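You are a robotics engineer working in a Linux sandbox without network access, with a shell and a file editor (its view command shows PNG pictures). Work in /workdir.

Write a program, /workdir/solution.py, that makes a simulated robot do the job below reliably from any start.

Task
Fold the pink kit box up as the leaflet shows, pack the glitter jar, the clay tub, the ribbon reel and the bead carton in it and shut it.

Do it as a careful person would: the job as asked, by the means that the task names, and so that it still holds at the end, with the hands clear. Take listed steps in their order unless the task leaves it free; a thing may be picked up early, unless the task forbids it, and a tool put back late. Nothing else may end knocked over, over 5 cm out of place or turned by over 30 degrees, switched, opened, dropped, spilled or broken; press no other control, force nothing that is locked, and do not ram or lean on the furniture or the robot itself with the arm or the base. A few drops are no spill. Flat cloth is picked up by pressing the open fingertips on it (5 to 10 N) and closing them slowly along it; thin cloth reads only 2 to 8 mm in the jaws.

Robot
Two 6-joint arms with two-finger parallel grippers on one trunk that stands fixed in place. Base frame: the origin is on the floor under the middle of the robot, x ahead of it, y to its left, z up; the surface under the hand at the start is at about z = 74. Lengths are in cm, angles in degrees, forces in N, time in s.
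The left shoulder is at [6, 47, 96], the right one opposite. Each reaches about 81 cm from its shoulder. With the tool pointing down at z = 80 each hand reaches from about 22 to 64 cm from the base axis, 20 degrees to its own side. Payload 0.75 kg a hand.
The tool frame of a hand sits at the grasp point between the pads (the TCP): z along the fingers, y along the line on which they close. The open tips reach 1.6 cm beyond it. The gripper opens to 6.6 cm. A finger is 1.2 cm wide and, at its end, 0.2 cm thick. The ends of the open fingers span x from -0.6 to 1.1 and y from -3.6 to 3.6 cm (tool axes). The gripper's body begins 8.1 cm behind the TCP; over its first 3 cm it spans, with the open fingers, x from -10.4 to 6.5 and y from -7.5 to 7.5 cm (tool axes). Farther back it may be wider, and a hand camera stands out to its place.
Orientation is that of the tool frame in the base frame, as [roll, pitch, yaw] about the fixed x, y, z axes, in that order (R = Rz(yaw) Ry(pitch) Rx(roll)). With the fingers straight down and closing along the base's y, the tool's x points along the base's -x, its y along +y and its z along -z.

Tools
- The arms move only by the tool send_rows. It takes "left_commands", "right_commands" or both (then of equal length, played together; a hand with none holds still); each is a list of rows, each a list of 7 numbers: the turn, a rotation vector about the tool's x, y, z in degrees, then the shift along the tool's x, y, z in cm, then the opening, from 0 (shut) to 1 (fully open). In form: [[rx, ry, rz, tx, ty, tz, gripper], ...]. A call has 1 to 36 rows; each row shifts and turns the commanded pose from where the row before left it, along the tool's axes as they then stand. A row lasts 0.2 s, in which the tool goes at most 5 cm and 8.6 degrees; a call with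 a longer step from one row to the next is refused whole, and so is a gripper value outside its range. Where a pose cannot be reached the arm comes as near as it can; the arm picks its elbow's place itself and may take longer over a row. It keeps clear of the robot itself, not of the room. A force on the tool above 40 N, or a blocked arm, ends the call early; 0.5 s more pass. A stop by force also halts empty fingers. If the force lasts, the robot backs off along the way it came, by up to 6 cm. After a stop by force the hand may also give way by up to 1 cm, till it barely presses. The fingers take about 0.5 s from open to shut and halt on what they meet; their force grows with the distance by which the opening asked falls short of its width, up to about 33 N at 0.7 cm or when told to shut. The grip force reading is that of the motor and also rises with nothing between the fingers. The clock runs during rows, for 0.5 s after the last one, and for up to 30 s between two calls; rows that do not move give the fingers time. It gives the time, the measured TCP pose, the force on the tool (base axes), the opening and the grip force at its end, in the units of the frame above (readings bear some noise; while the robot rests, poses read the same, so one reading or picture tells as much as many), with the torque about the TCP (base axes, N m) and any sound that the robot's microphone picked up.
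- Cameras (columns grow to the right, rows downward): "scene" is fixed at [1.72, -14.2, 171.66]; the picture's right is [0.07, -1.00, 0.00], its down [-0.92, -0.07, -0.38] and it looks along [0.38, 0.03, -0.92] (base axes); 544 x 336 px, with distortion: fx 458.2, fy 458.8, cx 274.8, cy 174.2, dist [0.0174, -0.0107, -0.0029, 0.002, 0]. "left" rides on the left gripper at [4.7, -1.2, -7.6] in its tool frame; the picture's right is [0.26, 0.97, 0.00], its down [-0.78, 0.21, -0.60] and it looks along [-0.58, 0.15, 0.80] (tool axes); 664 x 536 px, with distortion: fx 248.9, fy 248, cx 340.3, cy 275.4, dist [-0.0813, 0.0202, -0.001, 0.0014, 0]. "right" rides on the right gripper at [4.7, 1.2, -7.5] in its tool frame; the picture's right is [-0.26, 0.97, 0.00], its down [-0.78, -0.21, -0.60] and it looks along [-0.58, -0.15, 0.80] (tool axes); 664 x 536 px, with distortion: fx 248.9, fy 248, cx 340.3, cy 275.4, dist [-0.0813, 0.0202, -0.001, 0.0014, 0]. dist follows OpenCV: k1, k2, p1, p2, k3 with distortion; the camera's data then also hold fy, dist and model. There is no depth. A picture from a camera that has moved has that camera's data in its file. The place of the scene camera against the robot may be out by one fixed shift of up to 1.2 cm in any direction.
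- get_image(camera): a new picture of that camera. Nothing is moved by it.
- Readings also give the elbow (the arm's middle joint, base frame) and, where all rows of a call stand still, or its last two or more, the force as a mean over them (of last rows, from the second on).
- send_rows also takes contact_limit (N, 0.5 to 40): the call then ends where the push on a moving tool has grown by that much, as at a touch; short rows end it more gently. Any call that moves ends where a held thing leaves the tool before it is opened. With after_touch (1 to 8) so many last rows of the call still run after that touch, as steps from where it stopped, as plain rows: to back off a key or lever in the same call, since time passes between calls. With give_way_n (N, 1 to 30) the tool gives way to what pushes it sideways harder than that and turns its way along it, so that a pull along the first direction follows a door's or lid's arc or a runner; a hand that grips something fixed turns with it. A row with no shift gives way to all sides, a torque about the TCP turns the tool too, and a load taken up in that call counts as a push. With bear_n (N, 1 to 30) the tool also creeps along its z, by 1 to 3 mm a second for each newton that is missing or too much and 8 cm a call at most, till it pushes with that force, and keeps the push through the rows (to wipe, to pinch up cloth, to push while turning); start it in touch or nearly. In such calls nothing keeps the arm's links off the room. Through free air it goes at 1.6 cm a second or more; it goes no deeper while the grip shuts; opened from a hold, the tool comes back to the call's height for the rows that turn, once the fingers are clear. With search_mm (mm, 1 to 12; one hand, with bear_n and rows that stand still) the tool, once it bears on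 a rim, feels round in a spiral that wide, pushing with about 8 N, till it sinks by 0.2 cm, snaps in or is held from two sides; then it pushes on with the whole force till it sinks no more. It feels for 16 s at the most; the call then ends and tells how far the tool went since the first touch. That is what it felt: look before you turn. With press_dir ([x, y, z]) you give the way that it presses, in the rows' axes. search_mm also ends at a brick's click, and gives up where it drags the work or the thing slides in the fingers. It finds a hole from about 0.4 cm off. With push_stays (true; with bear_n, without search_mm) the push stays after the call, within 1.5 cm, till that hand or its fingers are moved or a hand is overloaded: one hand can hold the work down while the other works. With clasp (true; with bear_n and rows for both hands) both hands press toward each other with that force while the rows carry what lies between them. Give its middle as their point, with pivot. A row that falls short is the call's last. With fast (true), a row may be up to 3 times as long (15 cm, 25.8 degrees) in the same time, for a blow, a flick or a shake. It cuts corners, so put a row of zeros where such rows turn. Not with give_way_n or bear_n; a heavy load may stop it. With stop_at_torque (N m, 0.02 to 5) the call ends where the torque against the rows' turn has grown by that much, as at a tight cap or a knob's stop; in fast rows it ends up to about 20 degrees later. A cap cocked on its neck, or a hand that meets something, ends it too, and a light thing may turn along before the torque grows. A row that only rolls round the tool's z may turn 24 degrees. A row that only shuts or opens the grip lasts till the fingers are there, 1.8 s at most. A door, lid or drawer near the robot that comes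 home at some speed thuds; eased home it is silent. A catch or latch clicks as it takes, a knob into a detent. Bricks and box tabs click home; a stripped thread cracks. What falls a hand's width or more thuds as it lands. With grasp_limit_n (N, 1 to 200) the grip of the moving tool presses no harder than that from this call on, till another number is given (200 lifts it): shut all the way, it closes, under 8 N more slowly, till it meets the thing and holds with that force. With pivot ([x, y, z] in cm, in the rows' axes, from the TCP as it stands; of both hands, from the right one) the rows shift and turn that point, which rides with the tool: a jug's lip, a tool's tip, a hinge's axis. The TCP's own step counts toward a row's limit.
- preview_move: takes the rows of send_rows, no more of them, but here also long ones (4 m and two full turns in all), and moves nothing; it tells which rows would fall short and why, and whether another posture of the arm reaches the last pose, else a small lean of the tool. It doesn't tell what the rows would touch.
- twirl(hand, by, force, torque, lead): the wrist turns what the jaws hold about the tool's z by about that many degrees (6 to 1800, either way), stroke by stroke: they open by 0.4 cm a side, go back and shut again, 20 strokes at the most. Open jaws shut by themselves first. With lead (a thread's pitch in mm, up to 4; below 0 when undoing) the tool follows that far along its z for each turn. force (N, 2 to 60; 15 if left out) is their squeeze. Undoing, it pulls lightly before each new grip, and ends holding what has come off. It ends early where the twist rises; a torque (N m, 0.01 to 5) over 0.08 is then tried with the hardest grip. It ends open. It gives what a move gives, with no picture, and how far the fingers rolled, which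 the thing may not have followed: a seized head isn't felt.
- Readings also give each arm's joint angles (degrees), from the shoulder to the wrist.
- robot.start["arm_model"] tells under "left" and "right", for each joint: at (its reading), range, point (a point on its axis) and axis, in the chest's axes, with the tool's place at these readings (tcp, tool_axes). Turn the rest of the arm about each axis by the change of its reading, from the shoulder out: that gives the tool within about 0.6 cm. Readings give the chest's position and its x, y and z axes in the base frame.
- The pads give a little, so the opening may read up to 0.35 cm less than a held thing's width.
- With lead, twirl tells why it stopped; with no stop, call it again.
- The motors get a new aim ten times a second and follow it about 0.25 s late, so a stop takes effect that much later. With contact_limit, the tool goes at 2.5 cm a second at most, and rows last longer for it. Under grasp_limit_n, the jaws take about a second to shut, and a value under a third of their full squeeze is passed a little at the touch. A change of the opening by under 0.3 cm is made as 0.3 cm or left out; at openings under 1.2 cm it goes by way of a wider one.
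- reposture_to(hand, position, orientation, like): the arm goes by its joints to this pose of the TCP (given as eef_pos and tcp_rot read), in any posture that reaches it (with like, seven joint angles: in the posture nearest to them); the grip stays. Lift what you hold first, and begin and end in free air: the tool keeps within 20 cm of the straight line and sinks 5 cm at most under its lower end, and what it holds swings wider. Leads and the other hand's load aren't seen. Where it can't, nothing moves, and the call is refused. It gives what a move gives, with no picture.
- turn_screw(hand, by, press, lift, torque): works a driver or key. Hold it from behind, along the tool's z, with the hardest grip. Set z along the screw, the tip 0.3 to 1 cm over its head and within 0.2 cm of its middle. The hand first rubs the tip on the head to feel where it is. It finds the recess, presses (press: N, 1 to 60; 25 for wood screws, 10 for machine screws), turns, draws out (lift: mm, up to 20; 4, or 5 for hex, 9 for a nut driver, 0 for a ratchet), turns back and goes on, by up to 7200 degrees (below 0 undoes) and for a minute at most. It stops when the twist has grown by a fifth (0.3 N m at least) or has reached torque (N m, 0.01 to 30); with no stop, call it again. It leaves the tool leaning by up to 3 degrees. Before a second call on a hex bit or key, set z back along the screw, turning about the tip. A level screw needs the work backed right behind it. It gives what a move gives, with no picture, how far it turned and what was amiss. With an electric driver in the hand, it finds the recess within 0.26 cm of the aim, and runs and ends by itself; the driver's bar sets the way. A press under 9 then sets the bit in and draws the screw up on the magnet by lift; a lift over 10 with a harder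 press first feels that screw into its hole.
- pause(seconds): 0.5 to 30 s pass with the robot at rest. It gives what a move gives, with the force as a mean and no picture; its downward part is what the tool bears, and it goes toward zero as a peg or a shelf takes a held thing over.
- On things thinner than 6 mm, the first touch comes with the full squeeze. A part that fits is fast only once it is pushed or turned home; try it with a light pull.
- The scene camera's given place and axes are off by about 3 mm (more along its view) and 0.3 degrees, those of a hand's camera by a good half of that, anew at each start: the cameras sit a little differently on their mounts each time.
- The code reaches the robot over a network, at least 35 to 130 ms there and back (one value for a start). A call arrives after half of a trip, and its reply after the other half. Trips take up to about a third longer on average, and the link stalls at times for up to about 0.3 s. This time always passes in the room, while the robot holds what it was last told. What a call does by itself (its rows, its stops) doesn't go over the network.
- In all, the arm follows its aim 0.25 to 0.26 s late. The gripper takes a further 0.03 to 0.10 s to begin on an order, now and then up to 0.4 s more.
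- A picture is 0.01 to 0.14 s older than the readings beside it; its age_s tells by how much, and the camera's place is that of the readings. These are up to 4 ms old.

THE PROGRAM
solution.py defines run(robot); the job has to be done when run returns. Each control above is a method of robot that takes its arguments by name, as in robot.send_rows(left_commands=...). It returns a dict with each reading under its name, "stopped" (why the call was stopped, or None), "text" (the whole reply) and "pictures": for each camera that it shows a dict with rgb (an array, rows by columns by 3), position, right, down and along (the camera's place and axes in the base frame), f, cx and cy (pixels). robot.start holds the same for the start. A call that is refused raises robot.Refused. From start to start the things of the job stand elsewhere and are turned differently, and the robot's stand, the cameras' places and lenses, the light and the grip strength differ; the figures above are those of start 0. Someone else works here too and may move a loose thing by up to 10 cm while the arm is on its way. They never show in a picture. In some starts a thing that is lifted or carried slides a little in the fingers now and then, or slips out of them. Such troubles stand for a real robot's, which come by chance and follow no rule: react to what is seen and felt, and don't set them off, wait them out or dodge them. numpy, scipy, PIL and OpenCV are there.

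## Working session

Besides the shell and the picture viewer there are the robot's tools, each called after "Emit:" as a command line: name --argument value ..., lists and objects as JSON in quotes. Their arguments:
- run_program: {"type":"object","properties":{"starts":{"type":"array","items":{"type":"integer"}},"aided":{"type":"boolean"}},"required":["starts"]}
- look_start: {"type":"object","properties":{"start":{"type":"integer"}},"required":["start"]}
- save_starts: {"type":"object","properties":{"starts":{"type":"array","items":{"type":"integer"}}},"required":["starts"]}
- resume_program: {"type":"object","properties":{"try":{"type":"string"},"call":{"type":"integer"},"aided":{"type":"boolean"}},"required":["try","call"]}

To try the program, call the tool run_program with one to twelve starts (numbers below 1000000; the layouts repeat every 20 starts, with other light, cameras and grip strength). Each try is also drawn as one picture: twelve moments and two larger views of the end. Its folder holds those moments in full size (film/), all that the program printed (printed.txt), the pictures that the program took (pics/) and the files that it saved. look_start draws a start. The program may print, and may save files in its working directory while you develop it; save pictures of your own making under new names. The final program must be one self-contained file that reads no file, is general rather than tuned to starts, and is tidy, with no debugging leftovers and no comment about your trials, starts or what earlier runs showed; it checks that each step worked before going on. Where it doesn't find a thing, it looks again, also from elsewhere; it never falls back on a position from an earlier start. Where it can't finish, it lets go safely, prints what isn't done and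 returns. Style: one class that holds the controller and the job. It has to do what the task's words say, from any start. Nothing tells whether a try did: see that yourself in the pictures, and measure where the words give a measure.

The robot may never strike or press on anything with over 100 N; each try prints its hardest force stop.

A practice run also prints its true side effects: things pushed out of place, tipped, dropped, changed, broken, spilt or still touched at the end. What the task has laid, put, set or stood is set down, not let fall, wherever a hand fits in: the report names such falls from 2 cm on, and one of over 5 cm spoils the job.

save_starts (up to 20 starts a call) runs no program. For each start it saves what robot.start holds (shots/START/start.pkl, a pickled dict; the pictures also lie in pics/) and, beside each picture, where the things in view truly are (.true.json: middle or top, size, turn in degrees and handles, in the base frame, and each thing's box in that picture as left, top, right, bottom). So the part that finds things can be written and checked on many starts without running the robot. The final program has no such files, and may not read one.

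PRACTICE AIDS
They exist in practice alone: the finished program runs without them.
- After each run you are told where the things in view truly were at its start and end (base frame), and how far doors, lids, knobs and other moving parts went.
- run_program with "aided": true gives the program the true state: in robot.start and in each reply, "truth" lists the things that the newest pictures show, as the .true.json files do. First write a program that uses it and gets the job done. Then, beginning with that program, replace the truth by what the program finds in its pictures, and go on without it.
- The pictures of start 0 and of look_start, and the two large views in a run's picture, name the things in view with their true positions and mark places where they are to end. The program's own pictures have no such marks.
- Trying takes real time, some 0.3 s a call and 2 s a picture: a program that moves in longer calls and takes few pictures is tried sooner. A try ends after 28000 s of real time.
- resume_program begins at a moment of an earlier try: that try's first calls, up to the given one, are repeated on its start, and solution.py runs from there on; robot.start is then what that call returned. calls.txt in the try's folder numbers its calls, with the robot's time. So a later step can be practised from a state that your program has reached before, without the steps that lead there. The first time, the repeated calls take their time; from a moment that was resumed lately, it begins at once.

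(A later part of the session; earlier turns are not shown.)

```bash
cd /workdir; cat new/a_head.py new/b_core.py
```

```text
"""Fold the pink kit box, pack the four goods in it and shut it."""
from contextlib import suppress
from functools import partial
from itertools import groupby, product

import cv2
import numpy as np
from scipy.ndimage import map_coordinates
from scipy.optimize import least_squares

HANDS = ("left", "right")
JOINTS = [0, 1, 3, 4, 5, 6]
TABLE = 74.0
BOARD = TABLE + 0.9
TIP = 1.6             # finger ends beyond the TCP
SPAN = 6.6            # full opening
WRIST = 20.0          # wrist behind the TCP
ARM = 61.0            # the wrist gets no farther from the shoulder
AMPLE = 1.5           # slack beyond which one way is as good as another
STIFFNESS = np.array([0.9, 5.2, 4.4, 0.25, 0.85, 0.2])   # N m per degree
LAG = np.array([[0, 0.25, -0.3, 0, 0, 0], [0.14, 0.66, 0.42, 0.14, 0.2, 0.2], [0, 1.4, 0.3, 1.4, 1.2, 0]]).T   # see causes
STAND = (18.0, 83.4)  # front and top of the plate that the arms stand on
UP = np.array([0.0, 0.0, 1.0])

# The gripper as blocks (middle, half size) in tool axes, about the middle between the finger ends.
BODY = np.array([[(0, 0, -10.4), (3.3, 7.5, 0.7)], [(5.5, 0, -9.4), (1.0, 3.3, 1.1)],
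                 [(-7.5, 0, -13.2), (4.0, 3.0, 1.8)], [(0, 0, -16.5), (3.5, 3.8, 5.5)]])
FINGER = np.array([[(0, 0.45, -1), (1.0, 0.35, 1)], [(0, 0.95, -3), (1.8, 0.7, 1)],
                   [(0, 1.5, -5), (2.5, 1.1, 1)], [(0, 1.6, -7.9), (2.7, 1.1, 1.9)]])
GRID = np.array(list(product((-1, 0, 1), (-1, -0.5, 0, 0.5, 1), (-1, 1))))

# The blank, flat, about the middle of its base: x across it, y toward the front wall, z = 0 inside the card.
HALF = 0.15           # half the card's thickness
CREASES = {           # panel: parent, a point of its crease, the way it points when flat, its length
    "side+": ("base", (8.65, 0), (1, 0), 4.51), "side-": ("base", (-8.65, 0), (-1, 0), 4.51),
    "front ear+": ("side+", (10.96, 7.35), (0, 1), 5.96), "front ear-": ("side-", (-10.96, 7.35), (0, 1), 5.96),
    "back ear+": ("side+", (10.96, -7.35), (0, -1), 5.18), "back ear-": ("side-", (-10.96, -7.35), (0, -1), 5.18),
    "front": ("base", (0, 7.65), (0, 1), 4.51), "top": ("front", (0, 12.16), (0, 1), 0.69),
    "inner": ("top", (0, 12.85), (0, 1), 4.4), "back": ("base", (0, -7.65), (0, -1), 4.49),
    "lid": ("back", (0, -12.14), (0, -1), 14.26), "flap": ("lid", (0, -26.4), (0, -1), 3.72),
    "wing+": ("lid", (8.2, -20.5), (1, 0), 3.7), "wing-": ("lid", (-8.2, -20.5), (-1, 0), 3.7)}
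OUTLINES = {          # clockwise, for x > 0
    "base": [(8.65, 7.65), (8.65, -7.65)],
    "side": [(8.65, 7.35), (13.16, 7.35), (13.16, -7.35), (8.65, -7.35)],
    "front ear": [(8.95, 7.35), (8.95, 13.31), (11.97, 13.31), (12.97, 11.29), (12.97, 7.35)],
    "back ear": [(12.97, -7.35), (12.97, -10.52), (11.96, -12.53), (8.95, -12.53), (8.95, -7.35)],
    "front": [(8.8, 12.16), (8.8, 7.65)],
    "top": [(8.38, 12.85), (8.38, 12.16)],
    "inner": [(3.15, 17.25), (3.15, 17.56), (6.45, 17.56), (6.45, 17.25), (8.1, 17.25), (8.38, 12.85)],
    "back": [(8.65, -7.65), (8.65, -12.14)],
    "lid": [(8.2, -12.14), (8.2, -26.4)],
    "wing": [(8.2, -12.72), (9.57, -13.29), (10.66, -14.54), (11.9, -16.78), (11.9, -24.34), (8.2, -25.8)],
    "flap": [(7.72, -26.4), (6.58, -30.12)]}
PANELS = ["base", *CREASES]
LOCKED = {"side+": 89.5, "side-": 89.5, "front ear+": 90.0, "front ear-": 90.0, "front": 89.5, "top": 88.0, "inner": 92.5}
CELL, CORNER = 0.05, np.array([-14.0, -31.0])   # raster of the flat blank
HOLDS = list(product((0, -4), (0, 10, 20, 30), (1, -1)))   # ways to hold the front wall: place along it, lean, flip

GOODS = {             # length, width, height, hue in degrees, least saturation, grip in N
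    "ribbon reel": (4.7, 4.7, 2.1, 277, 0.25, 8), "glitter jar": (3.4, 3.4, 3.3, 42, 0.53, 8),
    "bead carton": (5.0, 3.6, 2.2, 217, 0.22, 6), "clay tub": (4.4, 4.4, 3.1, 120, 0.25, 8)}
SLOTS = {"ribbon reel": (-3.4, -3.6), "glitter jar": (3.0, -2.8), "bead carton": (-3.4, 2.0), "clay tub": (3.4, 2.2)}


def vec(*values):
    return np.array(values, float)


def unit(v):
    v = np.asarray(v, float)
    return v / np.linalg.norm(v, axis=-1, keepdims=True)


def cs(angle):
    """Cosine and sine of an angle in degrees."""
    return vec(np.cos(np.radians(angle)), np.sin(np.radians(angle)))


def turn(v):
    """Rotation matrix of a rotation vector in degrees."""
    return cv2.Rodrigues(np.radians(np.asarray(v, float)))[0]


def turn_of(matrix):
    """Rotation vector, in degrees, of a rotation matrix."""
    skew = vec(matrix[2, 1] - matrix[1, 2], matrix[0, 2] - matrix[2, 0], matrix[1, 0] - matrix[0, 1]) / 2
    sine, cosine = np.linalg.norm(skew), (np.trace(matrix) - 1) / 2
    if sine < 1e-4:
        return np.degrees(skew if cosine > 0 else cv2.Rodrigues(matrix)[0].ravel())
    return np.degrees(np.arctan2(sine, cosine)) * skew / sine


def from_rpy(angles):
    return turn([0, 0, angles[2]]) @ turn([0, angles[1], 0]) @ turn([angles[0], 0, 0])


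def rpy_of(rot):
    return np.degrees([np.arctan2(rot[2, 1], rot[2, 2]), np.arctan2(-rot[2, 0], np.hypot(*rot[:2, 0])), np.arctan2(rot[1, 0], rot[0, 0])])


def nearest_rotation(matrix):
    u, _, v = np.linalg.svd(matrix)
    return u @ v


def tool_axes(along, closing):
    z = unit(along)
    y = unit(np.asarray(closing, float) - z * np.dot(closing, z))
    return np.c_[np.cross(y, z), y, z]


DOWN = tool_axes([0, 0, -1], [0, 1, 0])
GAZE = unit([-0.17, 0, 1])   # the middle of what a hand's camera sees past its fingers


def blocks(opening):
    finger = FINGER + [[(0, opening / 2, 0), (0, 0, 0)]]
    return np.r_[BODY, finger, finger * [[(1, -1, 1), (1, 1, 1)]]]


def hull(pos, rot, opening):
    """Points on the surface of a gripper."""
    parts = blocks(opening)
    return (parts[:, :1] + parts[:, 1:] * GRID + (0, 0, TIP)).reshape(-1, 3) @ rot.T + pos


def gap(points, pos, rot, opening):
    """Distance, up to 5 cm, from a gripper to the nearest of some points."""
    parts = blocks(opening)
    local = (points - pos) @ rot - (0, 0, TIP)
    local = local[(abs(local - (-2.5, 0, -11)) < (14, 12.5, 16)).all(1)]
    out = abs(local[:, None] - parts[:, 0]) - parts[:, 1]
    return (np.linalg.norm(np.maximum(out, 0), axis=2) + np.minimum(out.max(2), 0)).min(initial=5.0)


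def outline(panel):
    """The corners of a panel of the flat blank, clockwise."""
    right = np.array(OUTLINES[panel.rstrip("+-")], float)
    left = right[::-1] * (-1, 1)
    return {"+": right, "-": left}.get(panel[-1], np.r_[right, left])


def blank_raster():
    """Which panel, counted from 1, covers each cell of the flat blank."""
    raster = np.zeros((1000, 560), np.uint8)
    for number, panel in enumerate(PANELS, 1):
        cv2.fillPoly(raster, [np.round((outline(panel) - CORNER) / CELL).astype(np.int32)], number)
    return raster


RASTER = blank_raster()


def panel_at(points):
    cell = np.clip((points[..., :2] - CORNER) / CELL + 0.5, 0, (559, 999)).astype(int)
    return RASTER[cell[..., 1], cell[..., 0]]


def rim(panel):
    """Points along a panel's edges, the edges' directions, and which of them are cut rather than creased."""
    corners, points, ways = np.c_[outline(panel), np.zeros(len(outline(panel)))], [], []
    for a, b in zip(corners, np.roll(corners, -1, 0)):
        length = np.linalg.norm(b - a)
        for s in np.linspace(0.3, length - 0.3, int(length / 0.3)) if length > 1.2 else []:
            points.append(a + (b - a) * s / length)
            ways.append((b - a) / length)
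    points, ways = np.array(points), np.array(ways)
    return points, ways, panel_at(points + 0.1 * np.cross(UP, ways)) == 0


RIMS = {panel: rim(panel) for panel in PANELS}
MESH = np.array(list(product(np.arange(-12.6, 13, 1.2), np.arange(-29.6, 17.5, 1.2), [0])))
FACES = {panel: MESH[panel_at(MESH) == number] for number, panel in enumerate(PANELS, 1)}


def project(view, points):
    """Pixels (column, row) of some points; far outside the picture for points that it cannot show."""
    local = (points - view["pos"]) @ view["rot"]
    depth = np.maximum(local[..., 2], 1e-3)
    x, y = local[..., 0] / depth, local[..., 1] / depth
    r2 = x * x + y * y
    k1, k2, p1, p2, k3 = view["dist"]
    radial = 1 + r2 * (k1 + r2 * (k2 + r2 * k3))
    pixels = np.stack([x * radial + 2 * p1 * x * y + p2 * (r2 + 2 * x * x),
                       y * radial + 2 * p2 * x * y + p1 * (r2 + 2 * y * y)], -1) * view["focal"] + view["middle"]
    return np.where((r2 < 4)[..., None], pixels, -99.0)


def rays(view, pixels):
    """Directions, in the base frame, of some pixels."""
    lens = vec([view["focal"][0], 0, view["middle"][0]], [0, view["focal"][1], view["middle"][1]], [0, 0, 1])
    flat = cv2.undistortPoints(np.asarray(pixels, float).reshape(-1, 1, 2), lens, view["dist"]).reshape(-1, 2)
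    return np.c_[flat, np.ones(len(flat))] @ view["rot"].T


def on_level(view, pixels, height):
    """Where the rays of some pixels meet a level plane."""
    ways = rays(view, pixels)
    return view["pos"] + ways * ((height - view["pos"][2]) / np.minimum(ways[:, 2:], -1e-3))


def sample(image, pixels, outside=np.nan):
    return map_coordinates(image, [pixels[..., 1], pixels[..., 0]], order=1, cval=outside)


def tinge(light):
    """How much redder than green a pixel of that brightness has to be to count as card."""
    return 5 + 0.15 * np.minimum(light, 130)


class Unfinished(Exception):
    """A step of the job could not be done."""


class Slipped(Unfinished):
    """What the fingers held has left them."""


class Job:
    """The controller of both arms, what it knows of the box and the goods, and the steps of the job."""

    def __init__(self, robot):
        self.robot = robot
        self.model, self.motor, self.offset, self.mount, self.seat, self.white = {}, {}, {}, {}, {}, {}
        self.command, self.aim, self.grip, self.push, self.lean, self.lag, self.doubt = {}, {}, {}, {}, {}, {}, {}
        chest = np.array(robot.start["chest position"], float)
        for hand in HANDS:
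            m = robot.start["arm_model"][hand]
            axes = unit(np.array(m["axis"])[JOINTS])
            self.model[hand] = dict(
                at=np.array(m["at"])[JOINTS], range=np.array(m["range"])[JOINTS],
                point=np.array(m["point"])[JOINTS] + chest, axis=axes, skew=np.cross(np.eye(3), axes[:, None]),
                tcp=np.array(m["tcp"]) + chest, axes=nearest_rotation(np.array(m["tool_axes"]).T))
        self.clicks = 0
        self.take(robot.start)
        for hand in HANDS:
            self.offset[hand], self.mount[hand], self.lean[hand] = np.zeros((3, 6))
            self.lag[hand], self.doubt[hand] = LAG.copy(), np.tile(np.diag([0.4, 0.15, 0.6]) ** 2, (6, 1, 1))
            self.halt(hand)
        self.origin, self.axes, self.angle = np.zeros(3), np.eye(3), dict.fromkeys(CREASES, 0.0)
        self.carries = np.array([[self.hangs_on(panel, crease) for panel in PANELS] for crease in CREASES])
        self.leaflet = self.board = self.nearest = None
        self.goods, self.obstacles, self.slack = {}, np.zeros((1, 3)), 0.0

    # ---------------------------------------------------------------- readings and kinematics

    def take(self, reading):
        """Keep a reply, with the motor angles refined by its finer reading of the pose."""
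        self.reading = reading
        self.clicks += sum(line.count("click") for line in reading.get("text", "").splitlines() if "heard" in line)
        for hand in HANDS:
            coarse = np.array(reading[hand + "_joint angles"], float)[JOINTS]
            self.motor[hand] = self.inverse(hand, *self.read_pose(hand), coarse)[0]

    def read_pose(self, hand):
        return np.array(self.reading[hand + "_eef_pos"], float), from_rpy(self.reading[hand + "_tcp_rot"])

    def pose(self, hand):
        """Where the TCP truly is."""
        return self.forward(hand, self.motor[hand] + self.offset[hand])

    def width(self, hand):
        return self.reading[hand + "_width"]

    def forward(self, hand, q, jacobian=False):
        m = self.model[hand]
        angles = np.radians(q - m["at"])[:, None, None]
        rots = np.eye(3) + np.sin(angles) * m["skew"] + (1 - np.cos(angles)) * (m["skew"] @ m["skew"])
        for j in range(1, 6):
            rots[j] = rots[j - 1] @ rots[j]
        links = (rots @ (np.vstack([m["point"][1:], m["tcp"]]) - m["point"])[..., None])[..., 0]
        levers = np.cumsum(links[::-1], 0)[::-1]
        pose = m["point"][0] + levers[0], rots[5] @ m["axes"]
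        if not jacobian:
            return pose
        slides = rots @ m["skew"] @ rots.transpose(0, 2, 1) @ levers[..., None]
        return *pose, np.hstack([np.radians(slides), rots @ m["axis"][..., None]])[..., 0].T

    def inverse(self, hand, pos, rot, q):
        """Joint angles near q for a TCP pose, and how far they miss it."""
        for _ in range(20):
            p, r, jac = self.forward(hand, q, True)
            miss = np.concatenate([pos - p, turn_of(rot @ r.T)])
            if abs(miss).max() < 2e-3:
                break
            step = np.linalg.solve(jac.T @ jac + 1e-5 * np.eye(6), jac.T @ miss)
            q = q + step * min(1.0, 15 / abs(step).max())
        return q, abs(miss).max()

    def posture(self, hand, pos, rot):
        """The arm's usual joint angles for a TCP pose; None where it cannot be reached."""
        m = self.model[hand]
        wanted, known = pos - WRIST * rot[:, 2] - m["point"][1], m["tcp"] - WRIST * m["axes"][:, 2] - m["point"][1]
        if np.linalg.norm(wanted) > ARM:
            return None
        q = vec(m["at"][0] + np.degrees(np.arctan2(wanted[1], wanted[0]) - np.arctan2(known[1], known[0])), 25, 75, 0, 70, 0)
        q[5] = turn_of(self.forward(hand, q)[1].T @ rot)[2]
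        q, miss = self.inverse(hand, pos, rot, q)
        q = (q + 180) % 360 - 180
        return q if miss < 0.05 and self.margin(hand, q) > 1 else None

    def margin(self, hand, q):
        """How far the nearest joint is from its end."""
        limits, motor = self.model[hand]["range"], q - self.offset[hand]
        return min((motor - limits[:, 0]).min(), (limits[:, 1] - motor).min())

    # ---------------------------------------------------------------- choosing a way

    def ease(self, hand, stops, q):
        """The least margin of the joints along a path; below zero where it cannot be followed."""
        least = 30.0
        for pos, rot, *_ in stops:
            q, miss = self.inverse(hand, pos, rot, q)
            if miss > 0.05:
                return -1.0
            least = min(least, self.margin(hand, q) - 1, max(0.5, abs(q[4]) / 2 - 4))
        return least

    def room(self, stops, others=(), things=None, floor=-np.inf):
        """The least distance of a gripper from the stand, the leaflet, the table, the goods and the other gripper."""
        least = 5.0
        for pos, rot, opening, *_ in stops[::-1]:
            points = hull(pos, rot, opening)
            least = min(least, np.maximum(points[:, 0] - STAND[0], points[:, 2] - STAND[1]).min() - 1.2,
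                        points[:len(BODY) * len(GRID), 2].min() - TABLE + 0.5,
                        ((points - self.leaflet[0]) @ self.leaflet[1]).min(),
                        gap(self.obstacles if things is None else things, pos, rot, opening) - 0.3)
            for other in others:
                if least < floor:
                    return least
                least = min(least, gap(points, *other[:3]) - 0.3, gap(hull(*other[:3]), pos, rot, opening) - 0.3)
        return least

    def choose(self, hand, make, options, others=(), things=None):
        """Of some ways to do a move, listed by preference, the one with the most slack and the least turning."""
        best = (-np.inf, -9.0, None)
        for rank, option in enumerate(options):
            if best[0] > 3 * AMPLE - rank / len(options):
                break
            stops = make(option)
            q = self.posture(hand, *stops[0][:2])
            ease = -1 if q is None else self.ease(hand, stops, q)
            if ease > 0:
                slack = min(self.room(stops, others, things, best[1] - 0.1), ease / 3, AMPLE)
                merit = 3 * slack - abs(q - self.motor[hand]).max() / 400 - rank / len(options)
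                best = max(best, (merit, slack, option), key=lambda entry: entry[0])
        self.slack = min(self.slack, best[1])
        if best[1] < -0.5:
            raise Unfinished(f"the {hand} hand finds no way to its work")
        return best[2]

    def best_path(self, hand, make, options, others=(), things=None):
        return make(self.choose(hand, make, list(options), others, things))

    # ---------------------------------------------------------------- motion

    def halt(self, hand):
        """Go on from where a hand is rather than from where it was sent."""
        self.command[hand], self.aim[hand] = self.read_pose(hand), self.pose(hand)
        self.grip[hand], self.push[hand] = min(SPAN, self.width(hand)), np.zeros(3)

    def interpolate(self, hand, stops, step, swing):
        """Poses, row by row, through stops given as (position, axes, opening, push)."""
        (p0, r0), g0, f0 = self.aim[hand], self.grip[hand], self.push[hand]
        track = []
        for stop in stops:
            p1, r1, g1, f1 = (list(stop) + [None] * 3)[:4]
            p1 = p0 if p1 is None else np.asarray(p1, float)
            r1 = r0 if r1 is None else r1
            g1 = g0 if g1 is None else g1
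            f1 = np.zeros(3) if f1 is None else np.asarray(f1, float)
            spin = turn_of(r0.T @ r1)
            count = int(max(1, np.ceil(np.linalg.norm(p1 - p0) / step - 1e-6), np.ceil(np.linalg.norm(spin) / swing - 1e-6)))
            for s in np.arange(1, count + 1) / count:
                track.append((p0 + s * (p1 - p0), r0 @ turn(s * spin), g0 + s * (g1 - g0), f0 + s * (f1 - f0)))
            p0, r0, g0, f0 = p1, r1, g1, f1
        return track

    def causes(self, hand, q, lean):
        """What each joint's lag behind its command goes with: a constant, the way it last turned, and the lever of the arm's weight."""
        return np.c_[np.ones(6), lean, self.forward(hand, q, True)[2][2]]

    def rows_for(self, hand, track):
        """Rows that make the true tool follow a track and push as asked, despite joint offsets and friction."""
        last = self.motor[hand] + self.offset[hand]
        lean, (p0, r0) = self.lean[hand], self.command[hand]
        rows, states = [], []
        for pos, rot, opening, push in track:
            q, miss = self.inverse(hand, pos, rot, last)
            if miss > 0.05 or self.margin(hand, q) < 0:
                raise Unfinished(f"the {hand} hand cannot reach {np.round(pos, 1)}")
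            lean, last = np.clip(lean + (q - last) / 0.12, -1, 1), q
            motor = q - self.offset[hand] + (self.causes(hand, q, lean) * self.lag[hand]).sum(1)
            if push.any():
                jac = self.forward(hand, q, True)[2]
                lever = np.degrees(jac[:3]) + np.cross(jac[3:].T, TIP * rot[:, 2]).T
                motor = motor + lever.T @ push / 100 / STIFFNESS
            p1, r1 = self.forward(hand, motor)
            spin = turn_of(r0.T @ r1)
            count = int(max(1, np.ceil(np.linalg.norm(p1 - p0) / 4.9), np.ceil(np.linalg.norm(spin) / 8.5)))
            for k in range(count):
                shift = (r0 @ turn(spin * k / count)).T @ (p1 - p0) / count
                rows.append([float(x) for x in (*spin / count, *shift, np.clip(opening / SPAN, 0, 1))])
                states.append(((p0 + (p1 - p0) * (k + 1) / count, r0 @ turn(spin * (k + 1) / count)),
                               (pos, rot), opening, push, lean, motor))
            p0, r0 = p1, r1
        return rows, states

    def play(self, paths, step=1.5, swing=7.0, free=False, **options):
        """Run the paths of one hand or both; moves through free air also teach the joints' lag."""
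        plans = {hand: self.rows_for(hand, self.interpolate(hand, stops, step, swing)) for hand, stops in paths.items()}
        length = max(len(rows) for rows, _ in plans.values())
        before = dict(self.motor)
        for rows, states in plans.values():
            while len(rows) < length:
                rows.append([0.0] * 6 + rows[-1][6:])
                states.append(states[-1])
        for first in range(0, length, 36):
            commands = {hand + "_commands": rows[first:first + 36] for hand, (rows, _) in plans.items()}
            self.take(self.robot.send_rows(**commands, **options))
            for hand, (_, states) in plans.items():
                state = states[min(first + 36, length) - 1]
                self.command[hand], self.aim[hand], self.grip[hand], self.push[hand], self.lean[hand], _ = state
            if self.reading["stopped"] or "out of reach" in self.reading["text"] or "fell short" in self.reading["text"]:
                for hand in HANDS:
                    if hand in plans or hand in (self.reading["stopped"] or ""):
                        self.halt(hand)
                why = self.reading["stopped"] or "out of reach"
                raise (Slipped if "left the tool" in why else Unfinished)(f"a move ended early: {why}")
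        for hand, (_, states) in plans.items():
            if free and abs(self.motor[hand][4]) > 15:
                self.learn(hand, states[-1][5], abs(self.motor[hand] - before[hand]) > 0.1)

    def learn(self, hand, sent, moved):
        """Learn the joints' lag, by recursive least squares, from where a free move ended."""
        causes = self.causes(hand, self.motor[hand], self.lean[hand])
        miss = sent - self.motor[hand] - (causes * self.lag[hand]).sum(1)
        spread = np.einsum("jab,jb->ja", self.doubt[hand], causes)
        gain = spread * (moved * (abs(miss).max() < 1.5) / ((causes * spread).sum(1) + 0.3 ** 2))[:, None]
        self.lag[hand] += gain * miss[:, None]
        self.doubt[hand] -= gain[:, :, None] * spread[:, None]

    def anchor(self, hand):
        """Rows are relative, and the robot's commanded pose can stray from their sum: give it outright."""
        pos, rot = self.command[hand]
        with suppress(self.robot.Refused):
            self.take(self.robot.reposture_to(hand=hand, position=pos.tolist(), orientation=rpy_of(rot).tolist(),
                                              like=self.reading[hand + "_joint angles"]))

    def work_through(self, hand, stops, **options):
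        """Follow a path on which the fingers pinch and lose the card as it folds."""
        for stop in stops:
            with suppress(Slipped):
                self.move(hand, *stop, **options)

    def move(self, hand, pos=None, rot=None, opening=None, push=None, **options):
        self.play({hand: [(pos, rot, opening, push)]}, **options)

    def shift(self, hand, by, opening=None):
        self.move(hand, self.aim[hand][0] + by, opening=opening, step=3)

    def wait(self, seconds):
        self.take(self.robot.pause(seconds=seconds))

    def clamp(self, hand, force, least, most):
        """Shut a hand on something of a known thickness."""
        self.move(hand, opening=0, grasp_limit_n=force)
        for _ in range(3):
            before = self.width(hand)
            self.move(hand)
            if before - self.width(hand) < 0.05:
                break
        if not least < self.width(hand) < most:
            raise Unfinished(f"the {hand} hand missed its hold")

    def travel(self, hand, pos, rot, opening):
        """Go up, across and down to a pose, clear of the box and all else."""
        q0, q1 = self.motor[hand] + self.offset[hand], self.posture(hand, pos, rot)
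        if q1 is None:
            raise Unfinished(f"the {hand} hand cannot reach {np.round(pos, 1)}")
        partner = HANDS[hand == "left"]
        others, (p0, r0) = [(*self.aim[partner], self.grip[partner])], self.aim[hand]
        things = np.vstack([self.obstacles, self.card(), self.card(edges=True)])
        best = (-np.inf, None)
        for height, by_joints in product(np.arange(TABLE + 9, TABLE + 40, 5), (False, True)):
            start, end = (vec(*p[:2], max(p[2], height)) for p in (p0, pos))
            (qa, miss_a), (qb, miss_b) = self.inverse(hand, start, r0, q0), self.inverse(hand, end, rot, q1)
            count = int(max(np.linalg.norm(end - start) / 4.0, abs(qb - qa).max() / 7.5)) + 1
            across = []
            for s in np.arange(count + 1) / count:
                p, r = self.forward(hand, qa + s * (qb - qa))
                across.append((p if by_joints else start + s * (end - start), r, self.grip[hand] + s * (opening - self.grip[hand])))
            if max(miss_a, miss_b) < 0.05 and self.ease(hand, across, qa) > 0:
                best = max(best, (self.room(across, others, things), across), key=lambda entry: entry[0])
                if best[0] > 2:
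                    break
        if best[0] < -0.5:
            raise Unfinished(f"the {hand} hand has no free way to {np.round(pos, 1)}")
        self.anchor(hand)
        self.play({hand: best[1] + [(pos, rot, opening)]}, step=4.2, swing=8.2, free=True)

    def approach(self, hand, stops):
        """Travel to the first of some stops, and go on gently through the others."""
        self.travel(hand, *stops[0][:3])
        for stop in stops[1:]:
            pushing = len(stop) > 3
            self.move(hand, *stop, step=0.3 if pushing else 1.4, free=not pushing)

    def let_go(self, hand):
        """Ease off, open a little, and back out of whatever a hand is in."""
        pos, rot = self.pose(hand)
        opening = min(SPAN, self.width(hand) + 1.5)
        for stop in ((pos, rot, opening), (pos - 5 * rot[:, 2] + UP, rot, opening), (pos - 5 * rot[:, 2] + 4 * UP, rot, opening)):
            try:
                self.move(hand, *stop)
            except Unfinished:
                continue
```

```bash
cd /workdir; cat new/c_see.py
```

```text
    # ---------------------------------------------------------------- the box as a chain of panels

    def hangs_on(self, panel, crease):
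        return panel == crease or panel != "base" and self.hangs_on(CREASES[panel][0], crease)

    def frame(self, panel, angles=None):
        """Rotation and shift that take a panel from the flat blank to where it is."""
        if panel == "base":
            return self.axes, self.origin
        parent, point, out, _ = CREASES[panel]
        rot, shift = self.frame(parent, angles)
        angle = (angles or {}).get(panel, self.angle[panel])
        point, step = vec(*point, 0), turn(vec(out[1], -out[0], 0) * angle)
        return rot @ step, shift + rot @ (point - step @ point)

    def spot(self, panel, x, y, z=0.0, angles=None):
        rot, shift = self.frame(panel, angles)
        return rot @ vec(x, y, z) + shift

    def crease(self, panel, along=0.0):
        """A point of a panel's crease, the way the flat panel points, and the way it folds."""
        parent, point, out, _ = CREASES[panel]
        rot, shift = self.frame(parent)
        point = vec(*point, 0) + along * vec(abs(out[1]), abs(out[0]), 0)
        return rot @ point + shift, rot @ vec(*out, 0), rot[:, 2]

    def card(self, panels=PANELS, angles=None, edges=False):
        """Points spread over some panels, or along their edges."""
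        frames = [self.frame(panel, angles) for panel in panels]
        return np.vstack([(RIMS[panel][0][::3] if edges else FACES[panel]) @ rot.T + shift
                          for panel, (rot, shift) in zip(panels, frames)])

    def where(self):
        return vec(*self.origin[:2], turn_of(self.axes)[2])

    def put(self, place):
        """Take the box to stand at (x, y, yaw)."""
        self.origin, self.axes = vec(place[0], place[1], TABLE + HALF), turn([0, 0, place[2]])

    def depth(self, eye, ways):
        """How far along each ray the nearest card lies."""
        nearest = np.full(len(ways), np.inf)
        for number, panel in enumerate(PANELS, 1):
            rot, shift = self.frame(panel)
            start, way = (eye - shift) @ rot, ways @ rot
            reach = (np.sign(start[2]) * HALF - start[2]) / (way[:, 2] + 1e-12)
            hit = (reach > 0) & (reach < nearest) & (panel_at(start + reach[:, None] * way) == number)
            nearest[hit] = reach[hit]
        return nearest

    # ---------------------------------------------------------------- pictures

    def camera_pose(self, view, offset=None, mount=None):
        """The true place and axes of a hand's camera when it took a picture."""
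        hand = view["camera"]
        mount = self.mount[hand] if mount is None else mount
        pos, rot = self.forward(hand, view["joints"] + (self.offset[hand] if offset is None else offset))
        return pos + rot @ (view["seat"][0] + mount[:3]), rot @ turn(mount[3:]) @ view["seat"][1]

    def view_of(self, camera, picture):
        """A picture, white balanced, with its maps of pink card and its camera's pose."""
        rgb = cv2.GaussianBlur(picture["rgb"].astype(np.float32), (0, 0), 0.7) + 1
        if camera not in self.white:
            pixels = rgb[::4, ::4].reshape(-1, 3)
            pixels = pixels[(pixels[:, 1] > 70) & (pixels.max(1) < 245)]
            tints = pixels / pixels[:, 1:2]
            white = np.median(tints, 0)
            for _ in range(4):
                off = np.linalg.norm(tints - white, axis=1)
                white = np.median(tints[off <= np.quantile(off, 0.4)], 0)
            self.white[camera] = white.astype(np.float32)
        rgb = rgb / self.white[camera]
        red, green, blue = rgb.transpose(2, 0, 1)
        pink = red - green - 0.8 * np.maximum(green - blue, 0) - np.maximum(blue - red, 0)
        light = rgb.mean(2)
        lit = light > 62
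        view = dict(camera=camera, rgb=rgb, pink=pink, light=light,
                    vote=np.where(pink > tinge(light), 1.0, -1.0 * lit),
                    pos=np.array(picture["position"], float),
                    rot=nearest_rotation(np.c_[picture["right"], picture["down"], picture["along"]]),
                    focal=vec(picture["f"], picture.get("fy", picture["f"])), middle=vec(picture["cx"], picture["cy"]),
                    dist=np.array(picture.get("dist", np.zeros(5)), float))
        if camera in HANDS:
            pos, rot = self.read_pose(camera)
            view.update(joints=self.motor[camera], seat=((view["pos"] - pos) @ rot, rot.T @ view["rot"]))
            self.seat[camera] = view["seat"]
            view["pos"], view["rot"] = self.camera_pose(view)
        return view

    def snap(self, camera):
        return self.view_of(camera, self.robot.get_image(camera=camera)["pictures"][camera])

    # ---------------------------------------------------------------- finding and following the box

    def search(self, views, reach, swing):
        """Shift and turn the box to where most of it falls on pink."""
        for step in (1.5, 0.5):
            points = self.card()[::2] - self.origin
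            shifts, yaws = np.arange(-reach, reach + 0.01, step), np.arange(-swing, swing + 0.01, step * 3)
            shifts = np.array(list(product(shifts, shifts, [0])))
            scores = np.array([sum(sample(view["vote"], project(view, points @ turn(UP * yaw).T + self.origin + shifts[:, None]), 0)
                                   .sum(1) for view in views) for yaw in yaws])
            scores = scores - 0.2 * np.linalg.norm(shifts, axis=1) - 0.05 * abs(yaws)[:, None]
            k, i = np.unravel_index(scores.argmax(), scores.shape)
            self.put(self.where() + (*shifts[i, :2], yaws[k]))
            reach, swing = 1.5, 4.5

    def scan(self, views, panel, low, high):
        """Set a crease to the angle at which the box covers the most pink and its edges lie on seen ones."""
        angles, expected = np.arange(low, high + 0.1, 3.0), self.angle[panel]
        scores, own = -0.15 * abs(angles - expected), self.carries[list(CREASES).index(panel)]
        for view in views:
            pixels = np.argwhere(view["vote"][::5, ::5] != 0)[:, ::-1] * 5
            ways, votes = rays(view, pixels), view["vote"][pixels[:, 1], pixels[:, 0]]
            near = np.linalg.norm(np.cross(unit(ways), self.crease(panel)[0] - view["pos"]), axis=1) < 27
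            for k, self.angle[panel] in enumerate(angles):
                _, panels, _, miss = self.edges(view, 3)
                scores[k] += 0.5 * votes[near][np.isfinite(self.depth(view["pos"], ways[near]))].sum()
                scores[k] += np.nan_to_num(np.maximum(1.2 - abs(miss[own[panels]]) / 3, 0), nan=-0.3).sum()
        self.angle[panel] = angles[scores.argmax()]

    def edges(self, view, reach):
        """Edges of the card that a view should show: points, panels, normals per pixel, and the pixels by which they miss."""
        parts = []
        for number, panel in enumerate(PANELS):
            rot, shift = self.frame(panel)
            points, ways, cut = RIMS[panel]
            facing = np.sign((view["pos"] - shift) @ rot[:, 2])
            parts.append(((points + UP * facing * HALF) @ rot.T + shift, ways @ rot.T, np.cross(UP, ways) @ rot.T,
                          np.outer(cut, -2 * HALF * facing * rot[:, 2]), np.full(len(cut), number)))
        points, ways, outward, thickness, panels = (np.concatenate(part) for part in zip(*parts))
        sight = points - view["pos"]
        pixel = np.linalg.norm(sight, axis=1, keepdims=True) / view["focal"][0]
        normal = unit(np.cross(ways, sight))
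        normal *= np.sign((normal * outward).sum(1, keepdims=True))
        hidden = self.depth(view["pos"], sight - 0.1 * outward) < 1 - 0.5 / np.linalg.norm(sight, axis=1)
        inside, close, outside = (self.depth(view["pos"], sight + normal * pixel * k) for k in (-3, 0.8, 3.5))
        outside = np.minimum(close, outside)
        strip = (thickness * normal).sum(1) / pixel[:, 0] > 1.5
        keep = ~hidden & np.isfinite(inside) & (np.isinf(outside) | strip & (outside > 1))
        points, panels, normal, pixel, open_ = points[keep], panels[keep], normal[keep], pixel[keep], np.isinf(outside[keep])
        steps = np.arange(-reach - 5, reach + 5.01, 0.5)
        line = project(view, points[:, None] + (normal * pixel)[:, None] * steps[:, None])
        pink, light = sample(view["pink"], line), sample(view["light"], line)
        lit = np.fmax(light[:, 16:-4], light[:, 20:]) > 62
        fall = np.nan_to_num((pink[:, 8:-12] - pink[:, 12:-8]) / np.clip(light[:, 6:-14], 80, 130)) * lit
        card = pink > tinge(light)
        fall *= card[:, 6:-14] & ~(card[:, 16:-4] & open_[:, None])
        best = np.clip((fall * (1 - 0.3 * abs(steps[10:-10]) / reach)).argmax(1), 1, fall.shape[1] - 2)
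        before, peak, after = (fall[np.arange(len(best)), best + k] for k in (-1, 0, 1))
        miss = steps[10:-10][best] + 0.25 * (before - after) / np.minimum(before - 2 * peak + after, -1e-6)
        miss[(peak < 0.09) | (peak < before) | (peak < after)] = np.nan
        shown = lit[:, lit.shape[1] // 2] & (light[:, light.shape[1] // 2 - 6] > 45)
        keep = shown | np.isfinite(miss)
        return points[keep], panels[keep], (normal / pixel)[keep], miss[keep]

    def fit(self, views, shift, hinges, wobble=(0.12, 0.25), reaches=(10, 6, 4, 3), without=()):
        """Adjust the box's place, its creases and the cameras to the edges seen; the numbers say how loose each is.

        Gives the share of the expected edge points that match, their panels, and the covariance of all that was adjusted.
        """
        count = len(CREASES)
        loose = np.r_[shift, shift, 3 * shift, [hinges.get(panel, 0.01) for panel in CREASES],
                      np.tile(np.repeat(wobble, 3), len(views))]
        moved = np.zeros(len(loose))
        for reach in reaches:
            rows, misses, owners = [], [], []
            for k, view in enumerate(views):
                points, panels, normals, miss = self.edges(view, reach)
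                row = np.zeros((len(points), len(loose)))
                row[:, :2], row[:, 2] = normals[:, :2], np.radians(np.cross(points - self.origin, normals)[:, 2])
                for j, panel in enumerate(CREASES):
                    pivot, out, up = self.crease(panel)
                    row[:, 3 + j] = np.radians(np.cross(points - pivot, normals) @ np.cross(out, up)) * self.carries[j, panels]
                row[:, 3 + count + 6 * k:][:, :6] = -np.c_[normals, np.radians(np.cross(points - view["pos"], normals))]
                used = ~self.carries[[panel in without for panel in CREASES]].any(0)[panels]
                rows.append(row[used])
                misses.append(miss[used])
                owners.append(panels[used])
            rows, misses = np.vstack(rows), np.concatenate(misses)
            expected, found = len(misses), np.isfinite(misses)
            rows, misses, step = rows[found], misses[found], np.zeros(len(loose))
            for scale in (reach / 2, reach / 3, reach / 4, reach / 5):
                weights = 1 / (1 + ((misses - rows @ step) / scale) ** 2) / (reach / 3) ** 2
                covariance = np.linalg.inv(rows.T * weights @ rows + np.diag(loose ** -2))
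                step = covariance @ (rows.T @ (weights * misses) - moved / loose ** 2)
            moved += step
            self.put(self.where() + step[:3])
            for panel, change in zip(CREASES, step[3:]):
                self.angle[panel] += change
            for view, change in zip(views, step[3 + count:].reshape(-1, 6)):
                view["pos"], view["rot"] = view["pos"] + change[:3], turn(change[3:]) @ view["rot"]
        matches = np.concatenate(owners)[found][abs(misses - rows @ step) < 1.5]
        return len(matches) / max(expected, 1), matches, covariance

    # ---------------------------------------------------------------- calibration on the flat blank

    def sighting(self, view):
        """A hand camera's pose against the flat blank, with its weights; None if the picture does not tell."""
        place = self.where()
        self.search([view], 4.5, 9)
        share, matches, covariance = self.fit([view], 1e-3, {}, (3, 5), (16, 10, 6, 4, 3, 3))
        spread = 4 * covariance[-6:, -6:] + np.diag(np.repeat([0.05, 0.12], 3) ** 2)
        view.update(against=((view["pos"] - self.origin) @ self.axes, self.axes.T @ view["rot"]),
                    weights=np.linalg.cholesky(np.linalg.inv(spread)).T)
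        self.put(place)
        return view if share > 0.6 and len(matches) > 90 else None

    def adjust(self, views):
        """Find the joint offsets, the cameras' seats and the blank's place that agree with the sightings; gives their misfits."""
        def misfits(x):
            self.put(x[:3])
            rows = []
            for view in views:
                own = x[3:].reshape(2, 12)[HANDS.index(view["camera"])]
                pos, rot = self.camera_pose(view, own[:6], own[6:])
                rows.append(view["weights"] @ np.r_[self.origin + self.axes @ view["against"][0] - pos,
                                                    turn_of(self.axes @ view["against"][1] @ rot.T)])
            return np.array(rows)

        loose = np.tile(np.repeat([1.5, 1.5, 0.1, 0.15], 3), 2)
        first = np.r_[self.where(), *(np.r_[self.offset[hand], self.mount[hand]] for hand in HANDS)]
        best = least_squares(lambda x: np.r_[misfits(x).ravel(), x[3:] / loose], first, loss="soft_l1", f_scale=2.0).x
        for hand, own in zip(HANDS, best[3:].reshape(2, 12)):
            self.offset[hand], self.mount[hand] = own[:6], own[6:]
            self.aim[hand] = self.pose(hand)
        return np.sqrt((misfits(best) ** 2).mean(1))

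    def calibration_poses(self, hand):
        """Poses that show the blank to a hand's camera, with the joints as different as may be."""
        side, choices = (-1 if hand == "left" else 1), []
        for aside, ahead, roll in product((0, 20, 40), (-15, 0, 15), range(-120, 121, 40)):
            target = self.spot("base", 0, 2 if hand == "left" else -6)
            pose = self.eye(hand, target, 24 + aside / 8, (side * aside, ahead, 0), roll)
            q = self.posture(hand, *pose[:2])
            if q is not None and self.ease(hand, [pose], q) > 6 and self.room([pose]) > 4:
                choices.append((q, pose))
        chosen = [min(choices, key=lambda c: abs(c[0] - self.motor[hand]).max())]
        while len(chosen) < 7:
            chosen.append(max(choices, key=lambda c: min(np.linalg.norm((c[0] - q) * (1, 1, 1, 1, 1, 0.5)) for q, _ in chosen)))
        return [pose for _, pose in sorted(chosen, key=lambda c: c[0][5])]

    def calibrate(self):
        """Find the blank, learn from it where the hands truly are, and find what stands around it."""
        views = {camera: self.view_of(camera, picture) for camera, picture in self.robot.start["pictures"].items()}
        self.put((38, -16, 0))
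        self.search([views["right"], views["scene"]], 16.5, 58.5)
        self.find_leaflet([views["right"], views["scene"]])
        for _ in range(3):
            seen = []
            for hand in HANDS[::-1]:
                self.park(HANDS[hand == "left"])
                for pose in self.calibration_poses(hand):
                    self.travel(hand, *pose)
                    seen += filter(None, [self.sighting(self.snap(hand))])
            misfits = self.adjust(seen) if seen else []
            seen = [view for view, misfit in zip(seen, misfits) if misfit < 2.5]
            if all(sum(view["camera"] == hand for view in seen) >= 5 for hand in HANDS):
                break
            self.park("left")
            self.search([self.snap("right"), self.snap("scene")], 16.5, 58.5)
        else:
            raise Unfinished("the flat box could not be made out")
        self.adjust(seen)
        self.nearest = min(self.origin[0], max(self.origin[0] - 11, STAND[0] + 11))
        self.park("left")
        for view in seen + [views["right"], views["left"]]:
            view["pos"], view["rot"] = self.camera_pose(view)
        self.find_leaflet(seen + [views["right"]])
        self.find_board(seen + [views["right"], views["left"]])
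        self.find_goods()
        self.survey()

    # ---------------------------------------------------------------- what stands around the box

    def find_leaflet(self, views):
        """The leaflet's foot is the straight step from grey table to white paper beyond the box."""
        lines = np.array(list(product(self.origin[0] + np.arange(12, 36, 0.5), np.arange(-0.3, 0.31, 0.03))))
        along = np.arange(-14, 14.1, 1.0)
        points = np.stack(np.broadcast_arrays(lines[:, :1] + lines[:, 1:] * along, self.origin[1] + along, TABLE), -1)
        score = 0
        for view in views:
            light = np.where(view["vote"] < 0, view["light"], np.nan)
            near, far = (sample(light, project(view, points + (k, 0, 0))) for k in (-0.7, 0.7))
            score = score + np.nan_to_num(np.clip(far / near - 1, -0.1, 0.2) * (near > 75)).sum(1)
        x, slope = lines[np.argmax(score)]
        self.leaflet = vec(x, self.origin[1], TABLE), unit(unit([-1, slope, 0]) + 0.45 * UP)

    def find_board(self, views):
        """The goods' board is the patch that most views show as wood."""
        xs, ys = np.meshgrid(np.arange(12, 62, 0.4), np.arange(-15, 42, 0.4))
        points, votes = np.stack([xs, ys, np.full_like(xs, BOARD)], -1), 0
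        for view in views:
            hue, saturation, _ = cv2.cvtColor(view["rgb"], cv2.COLOR_RGB2HSV).transpose(2, 0, 1)
            wood = (abs(hue - 36) < 14) & (saturation > 0.2)
            votes = votes + sample((view["light"] > 62) * (1.0 * wood - (saturation < 0.15)), project(view, points), 0)
        patch = cv2.morphologyEx((votes > 0.4).astype(np.uint8), cv2.MORPH_OPEN, np.ones((3, 3), np.uint8))
        count, labels, stats, _ = cv2.connectedComponentsWithStats(patch)
        if count < 2:
            raise Unfinished("the board with the goods was not found")
        patch = points[labels == 1 + stats[1:, cv2.CC_STAT_AREA].argmax()]
        self.board = cv2.boxPoints(cv2.minAreaRect(patch[:, :2].astype(np.float32)))

    def level_at(self, point):
        """The height of what a thing stands on there."""
        if cv2.pointPolygonTest(self.board, tuple(map(float, point[:2])), False) > 0:
            return BOARD
        return TABLE + 2 * HALF * (panel_at((point - self.origin) @ self.axes) == 1)

    def spot_good(self, view, name):
        """Where a view shows one of the goods: the middle of its foot and its yaw, or None."""
        length, width, height, own_hue, least, _ = GOODS[name]
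        hue, saturation, value = cv2.cvtColor(view["rgb"], cv2.COLOR_RGB2HSV).transpose(2, 0, 1)
        mask = ((abs(hue - own_hue) < 18) & (saturation > least) & (value > 70)).astype(np.uint8)
        mask = cv2.morphologyEx(cv2.morphologyEx(mask, cv2.MORPH_OPEN, np.ones((2, 2), np.uint8)), cv2.MORPH_CLOSE, np.ones((5, 5), np.uint8))
        best = (1.0, None)
        for contour in cv2.findContours(mask, cv2.RETR_EXTERNAL, cv2.CHAIN_APPROX_NONE)[0]:
            pixels = cv2.convexHull(contour).reshape(-1, 2)
            level = self.level_at(on_level(view, pixels, BOARD + height).mean(0))
            points = on_level(view, pixels, level + height)
            # The far rim of the top bounds the patch, whether or not the thing's side has the same colour.
            away = unit((points.mean(0) - view["pos"]) * (1, 1, 0))
            slant = np.linalg.norm((points.mean(0) - view["pos"])[:2]) / (view["pos"][2] - level - height)
            middle, size, yaw = cv2.minAreaRect(points[:, :2].astype(np.float32))
            yaw += 90 * (size[1] > size[0])
            reach = length / 2 if length == width else abs(away @ turn(UP * yaw)) @ (length / 2, width / 2, 0)
            foot = vec(*middle, level)
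            foot += away * np.clip((points @ away).max() - reach - foot @ away, 0, slant * height / 2)
            misfit = max(length - max(size), width - min(size), max(size) - length - slant * height, min(size) - width - slant * height)
            on_table = foot[0] > STAND[0] - 4 and (foot - self.leaflet[0]) @ self.leaflet[1] > 0 and -45 < foot[1] < 50
            if on_table and misfit < best[0]:
                best = misfit, (foot, yaw)
        return best[1]

    def find_goods(self):
        """Look for the goods: in the box with the right hand's camera, then with the left's over the board and around."""
        board, view = vec(*self.board.mean(0), BOARD), self.snap("right")
        seen = {name: self.spot_good(view, name) for name in GOODS}
        found = {name: spot for name, spot in seen.items() if spot and np.linalg.norm(spot[0] - self.origin) < 11}
        for target, distance, lean in ((board, 28, 0), (self.origin, 30, 10), (board, 28, 25), (board + (0, 10, 0), 36, 0),
                                       ((board + self.origin) / 2 + (8, 0, 0), 36, 0), ((board + self.origin) / 2 - (8, 0, 0), 36, 0)):
            if len(found) < len(GOODS):
                self.park("right")
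                self.hover("left", target, distance, lean)
                view = self.snap("left")
                found.update({name: spot for name in GOODS.keys() - found.keys() if (spot := self.spot_good(view, name))})
        if len(found) < len(GOODS):
            raise Unfinished("not found: " + ", ".join(sorted(GOODS.keys() - found.keys())))
        self.goods = found
        self.obstacles = self.things_around([name for name in GOODS if abs(self.in_box(name)).max() > 8])

    def things_around(self, names):
        """Points on the rims of the board and of some goods."""
        points = [vec(*a + s * (b - a), BOARD) for a, b in zip(self.board, np.roll(self.board, 1, 0)) for s in np.arange(0, 1, 0.06)]
        for name in names:
            (foot, yaw), (length, width, height) = self.goods[name], GOODS[name][:3]
            for way in map(cs, range(0, 360, 15 if length != width else 30)):
                way = way if length == width else way / abs(way).max()
                points.append(foot + turn(UP * yaw) @ vec(*way * (length / 2, width / 2), height))
        return np.array(points)

    # ---------------------------------------------------------------- looking

    def eye(self, hand, target, distance, lean=(0, 0, 0), roll=0):
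        """The pose from which a hand's camera has a point in clear view."""
        rot = turn(lean) @ DOWN @ turn(UP * roll)
        return target - rot @ (self.seat[hand][0] + distance * GAZE), rot, SPAN

    def hover(self, hand, target, distance, lean=0):
        """Bring a hand's camera over a point, leaning toward its own side no more than it has to."""
        side, things = (-1 if hand == "left" else 1), np.vstack([self.obstacles, self.card(edges=True)]) + 2 * UP
        self.travel(hand, *self.best_path(hand, lambda o: [self.eye(hand, target, distance + o[0], (side * o[1], 8, 0))],
                                          product((0, 5, 10), range(lean, 50, 8)), things=things)[0])

    def park(self, hand):
        """Send a hand to its own side, from where it still sees the box."""
        side = -1 if hand == "left" else 1
        pos, rot = vec(29, self.origin[1] - side * 33, 99 + side * 4), turn([side * 25, 0, 0]) @ DOWN
        if np.linalg.norm(self.aim[hand][0] - pos) > 4 or np.linalg.norm(turn_of(self.aim[hand][1].T @ rot)) > 5:
            self.travel(hand, pos, rot, SPAN)

    def look(self, loose, guesses):
        """Bring the box's place and creases up to date; gives the count of edge points seen on the first loose panel, or None.

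        loose gives the ranges of the creases that may have changed much, guesses some other angles that they may have come to.
        """
        views, place, angles, best = [self.snap(hand) for hand in HANDS], self.where(), self.angle, (0, 0)
        hinges = {panel: 1.5 for panel in CREASES if abs(angles[panel]) > 3 and not (panel in LOCKED and self.hemmed())}
        hinges.update(dict.fromkeys(loose, 8))
        for reach in (0, 3, 12):
            for guess in ({}, *guesses):
                self.put(place)
                self.angle, fresh = {**angles, **guess}, [dict(view) for view in views]
                if reach:
                    self.search(fresh, reach, 4.5 * reach)
                self.fit(fresh, 1.5, {}, reaches=(14, 8), without=loose)
                for panel, (low, high) in loose.items():
                    self.scan(fresh, panel, low, high)
                share, matches, _ = self.fit(fresh, 1.0, hinges, reaches=(7, 5, 3, 3))
                best = max(best, (len(matches), share, self.where(), self.angle, matches), key=lambda entry: entry[0] * entry[1])
            if best[0] > 100 and best[1] > 0.7:
                break
        good = best[0] > 60 and best[1] > 0.5
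        self.put(best[2] if good else place)
        self.angle = best[3] if good else angles
        return sum(self.hangs_on(PANELS[k], next(iter(loose), "base")) for k in best[4]) if good else None

    def survey(self, loose=None, guesses=()):
        """Look at the box from above with the right hand, and from elsewhere if that does not tell."""
        with suppress(Unfinished):
            self.park("left")
        middle, counts = self.card().mean(0), []
        focus = (middle + 2 * self.crease(next(iter(loose)))[0]) / 3 if loose else self.origin
        for target, distance, lean in ((middle, 28, 0), (focus, 30, 0), (middle, 38, 16), (focus + (8, 0, 0), 38, 0), (focus - (8, 0, 0), 38, 0)):
            with suppress(Unfinished):
                self.hover("right", target, distance, lean)
            counts.append(self.look(loose or {}, guesses))
            if (counts[-1] or 0) >= 12:
                return
        if set(counts) == {None}:
            raise Unfinished("the box could not be made out")
```

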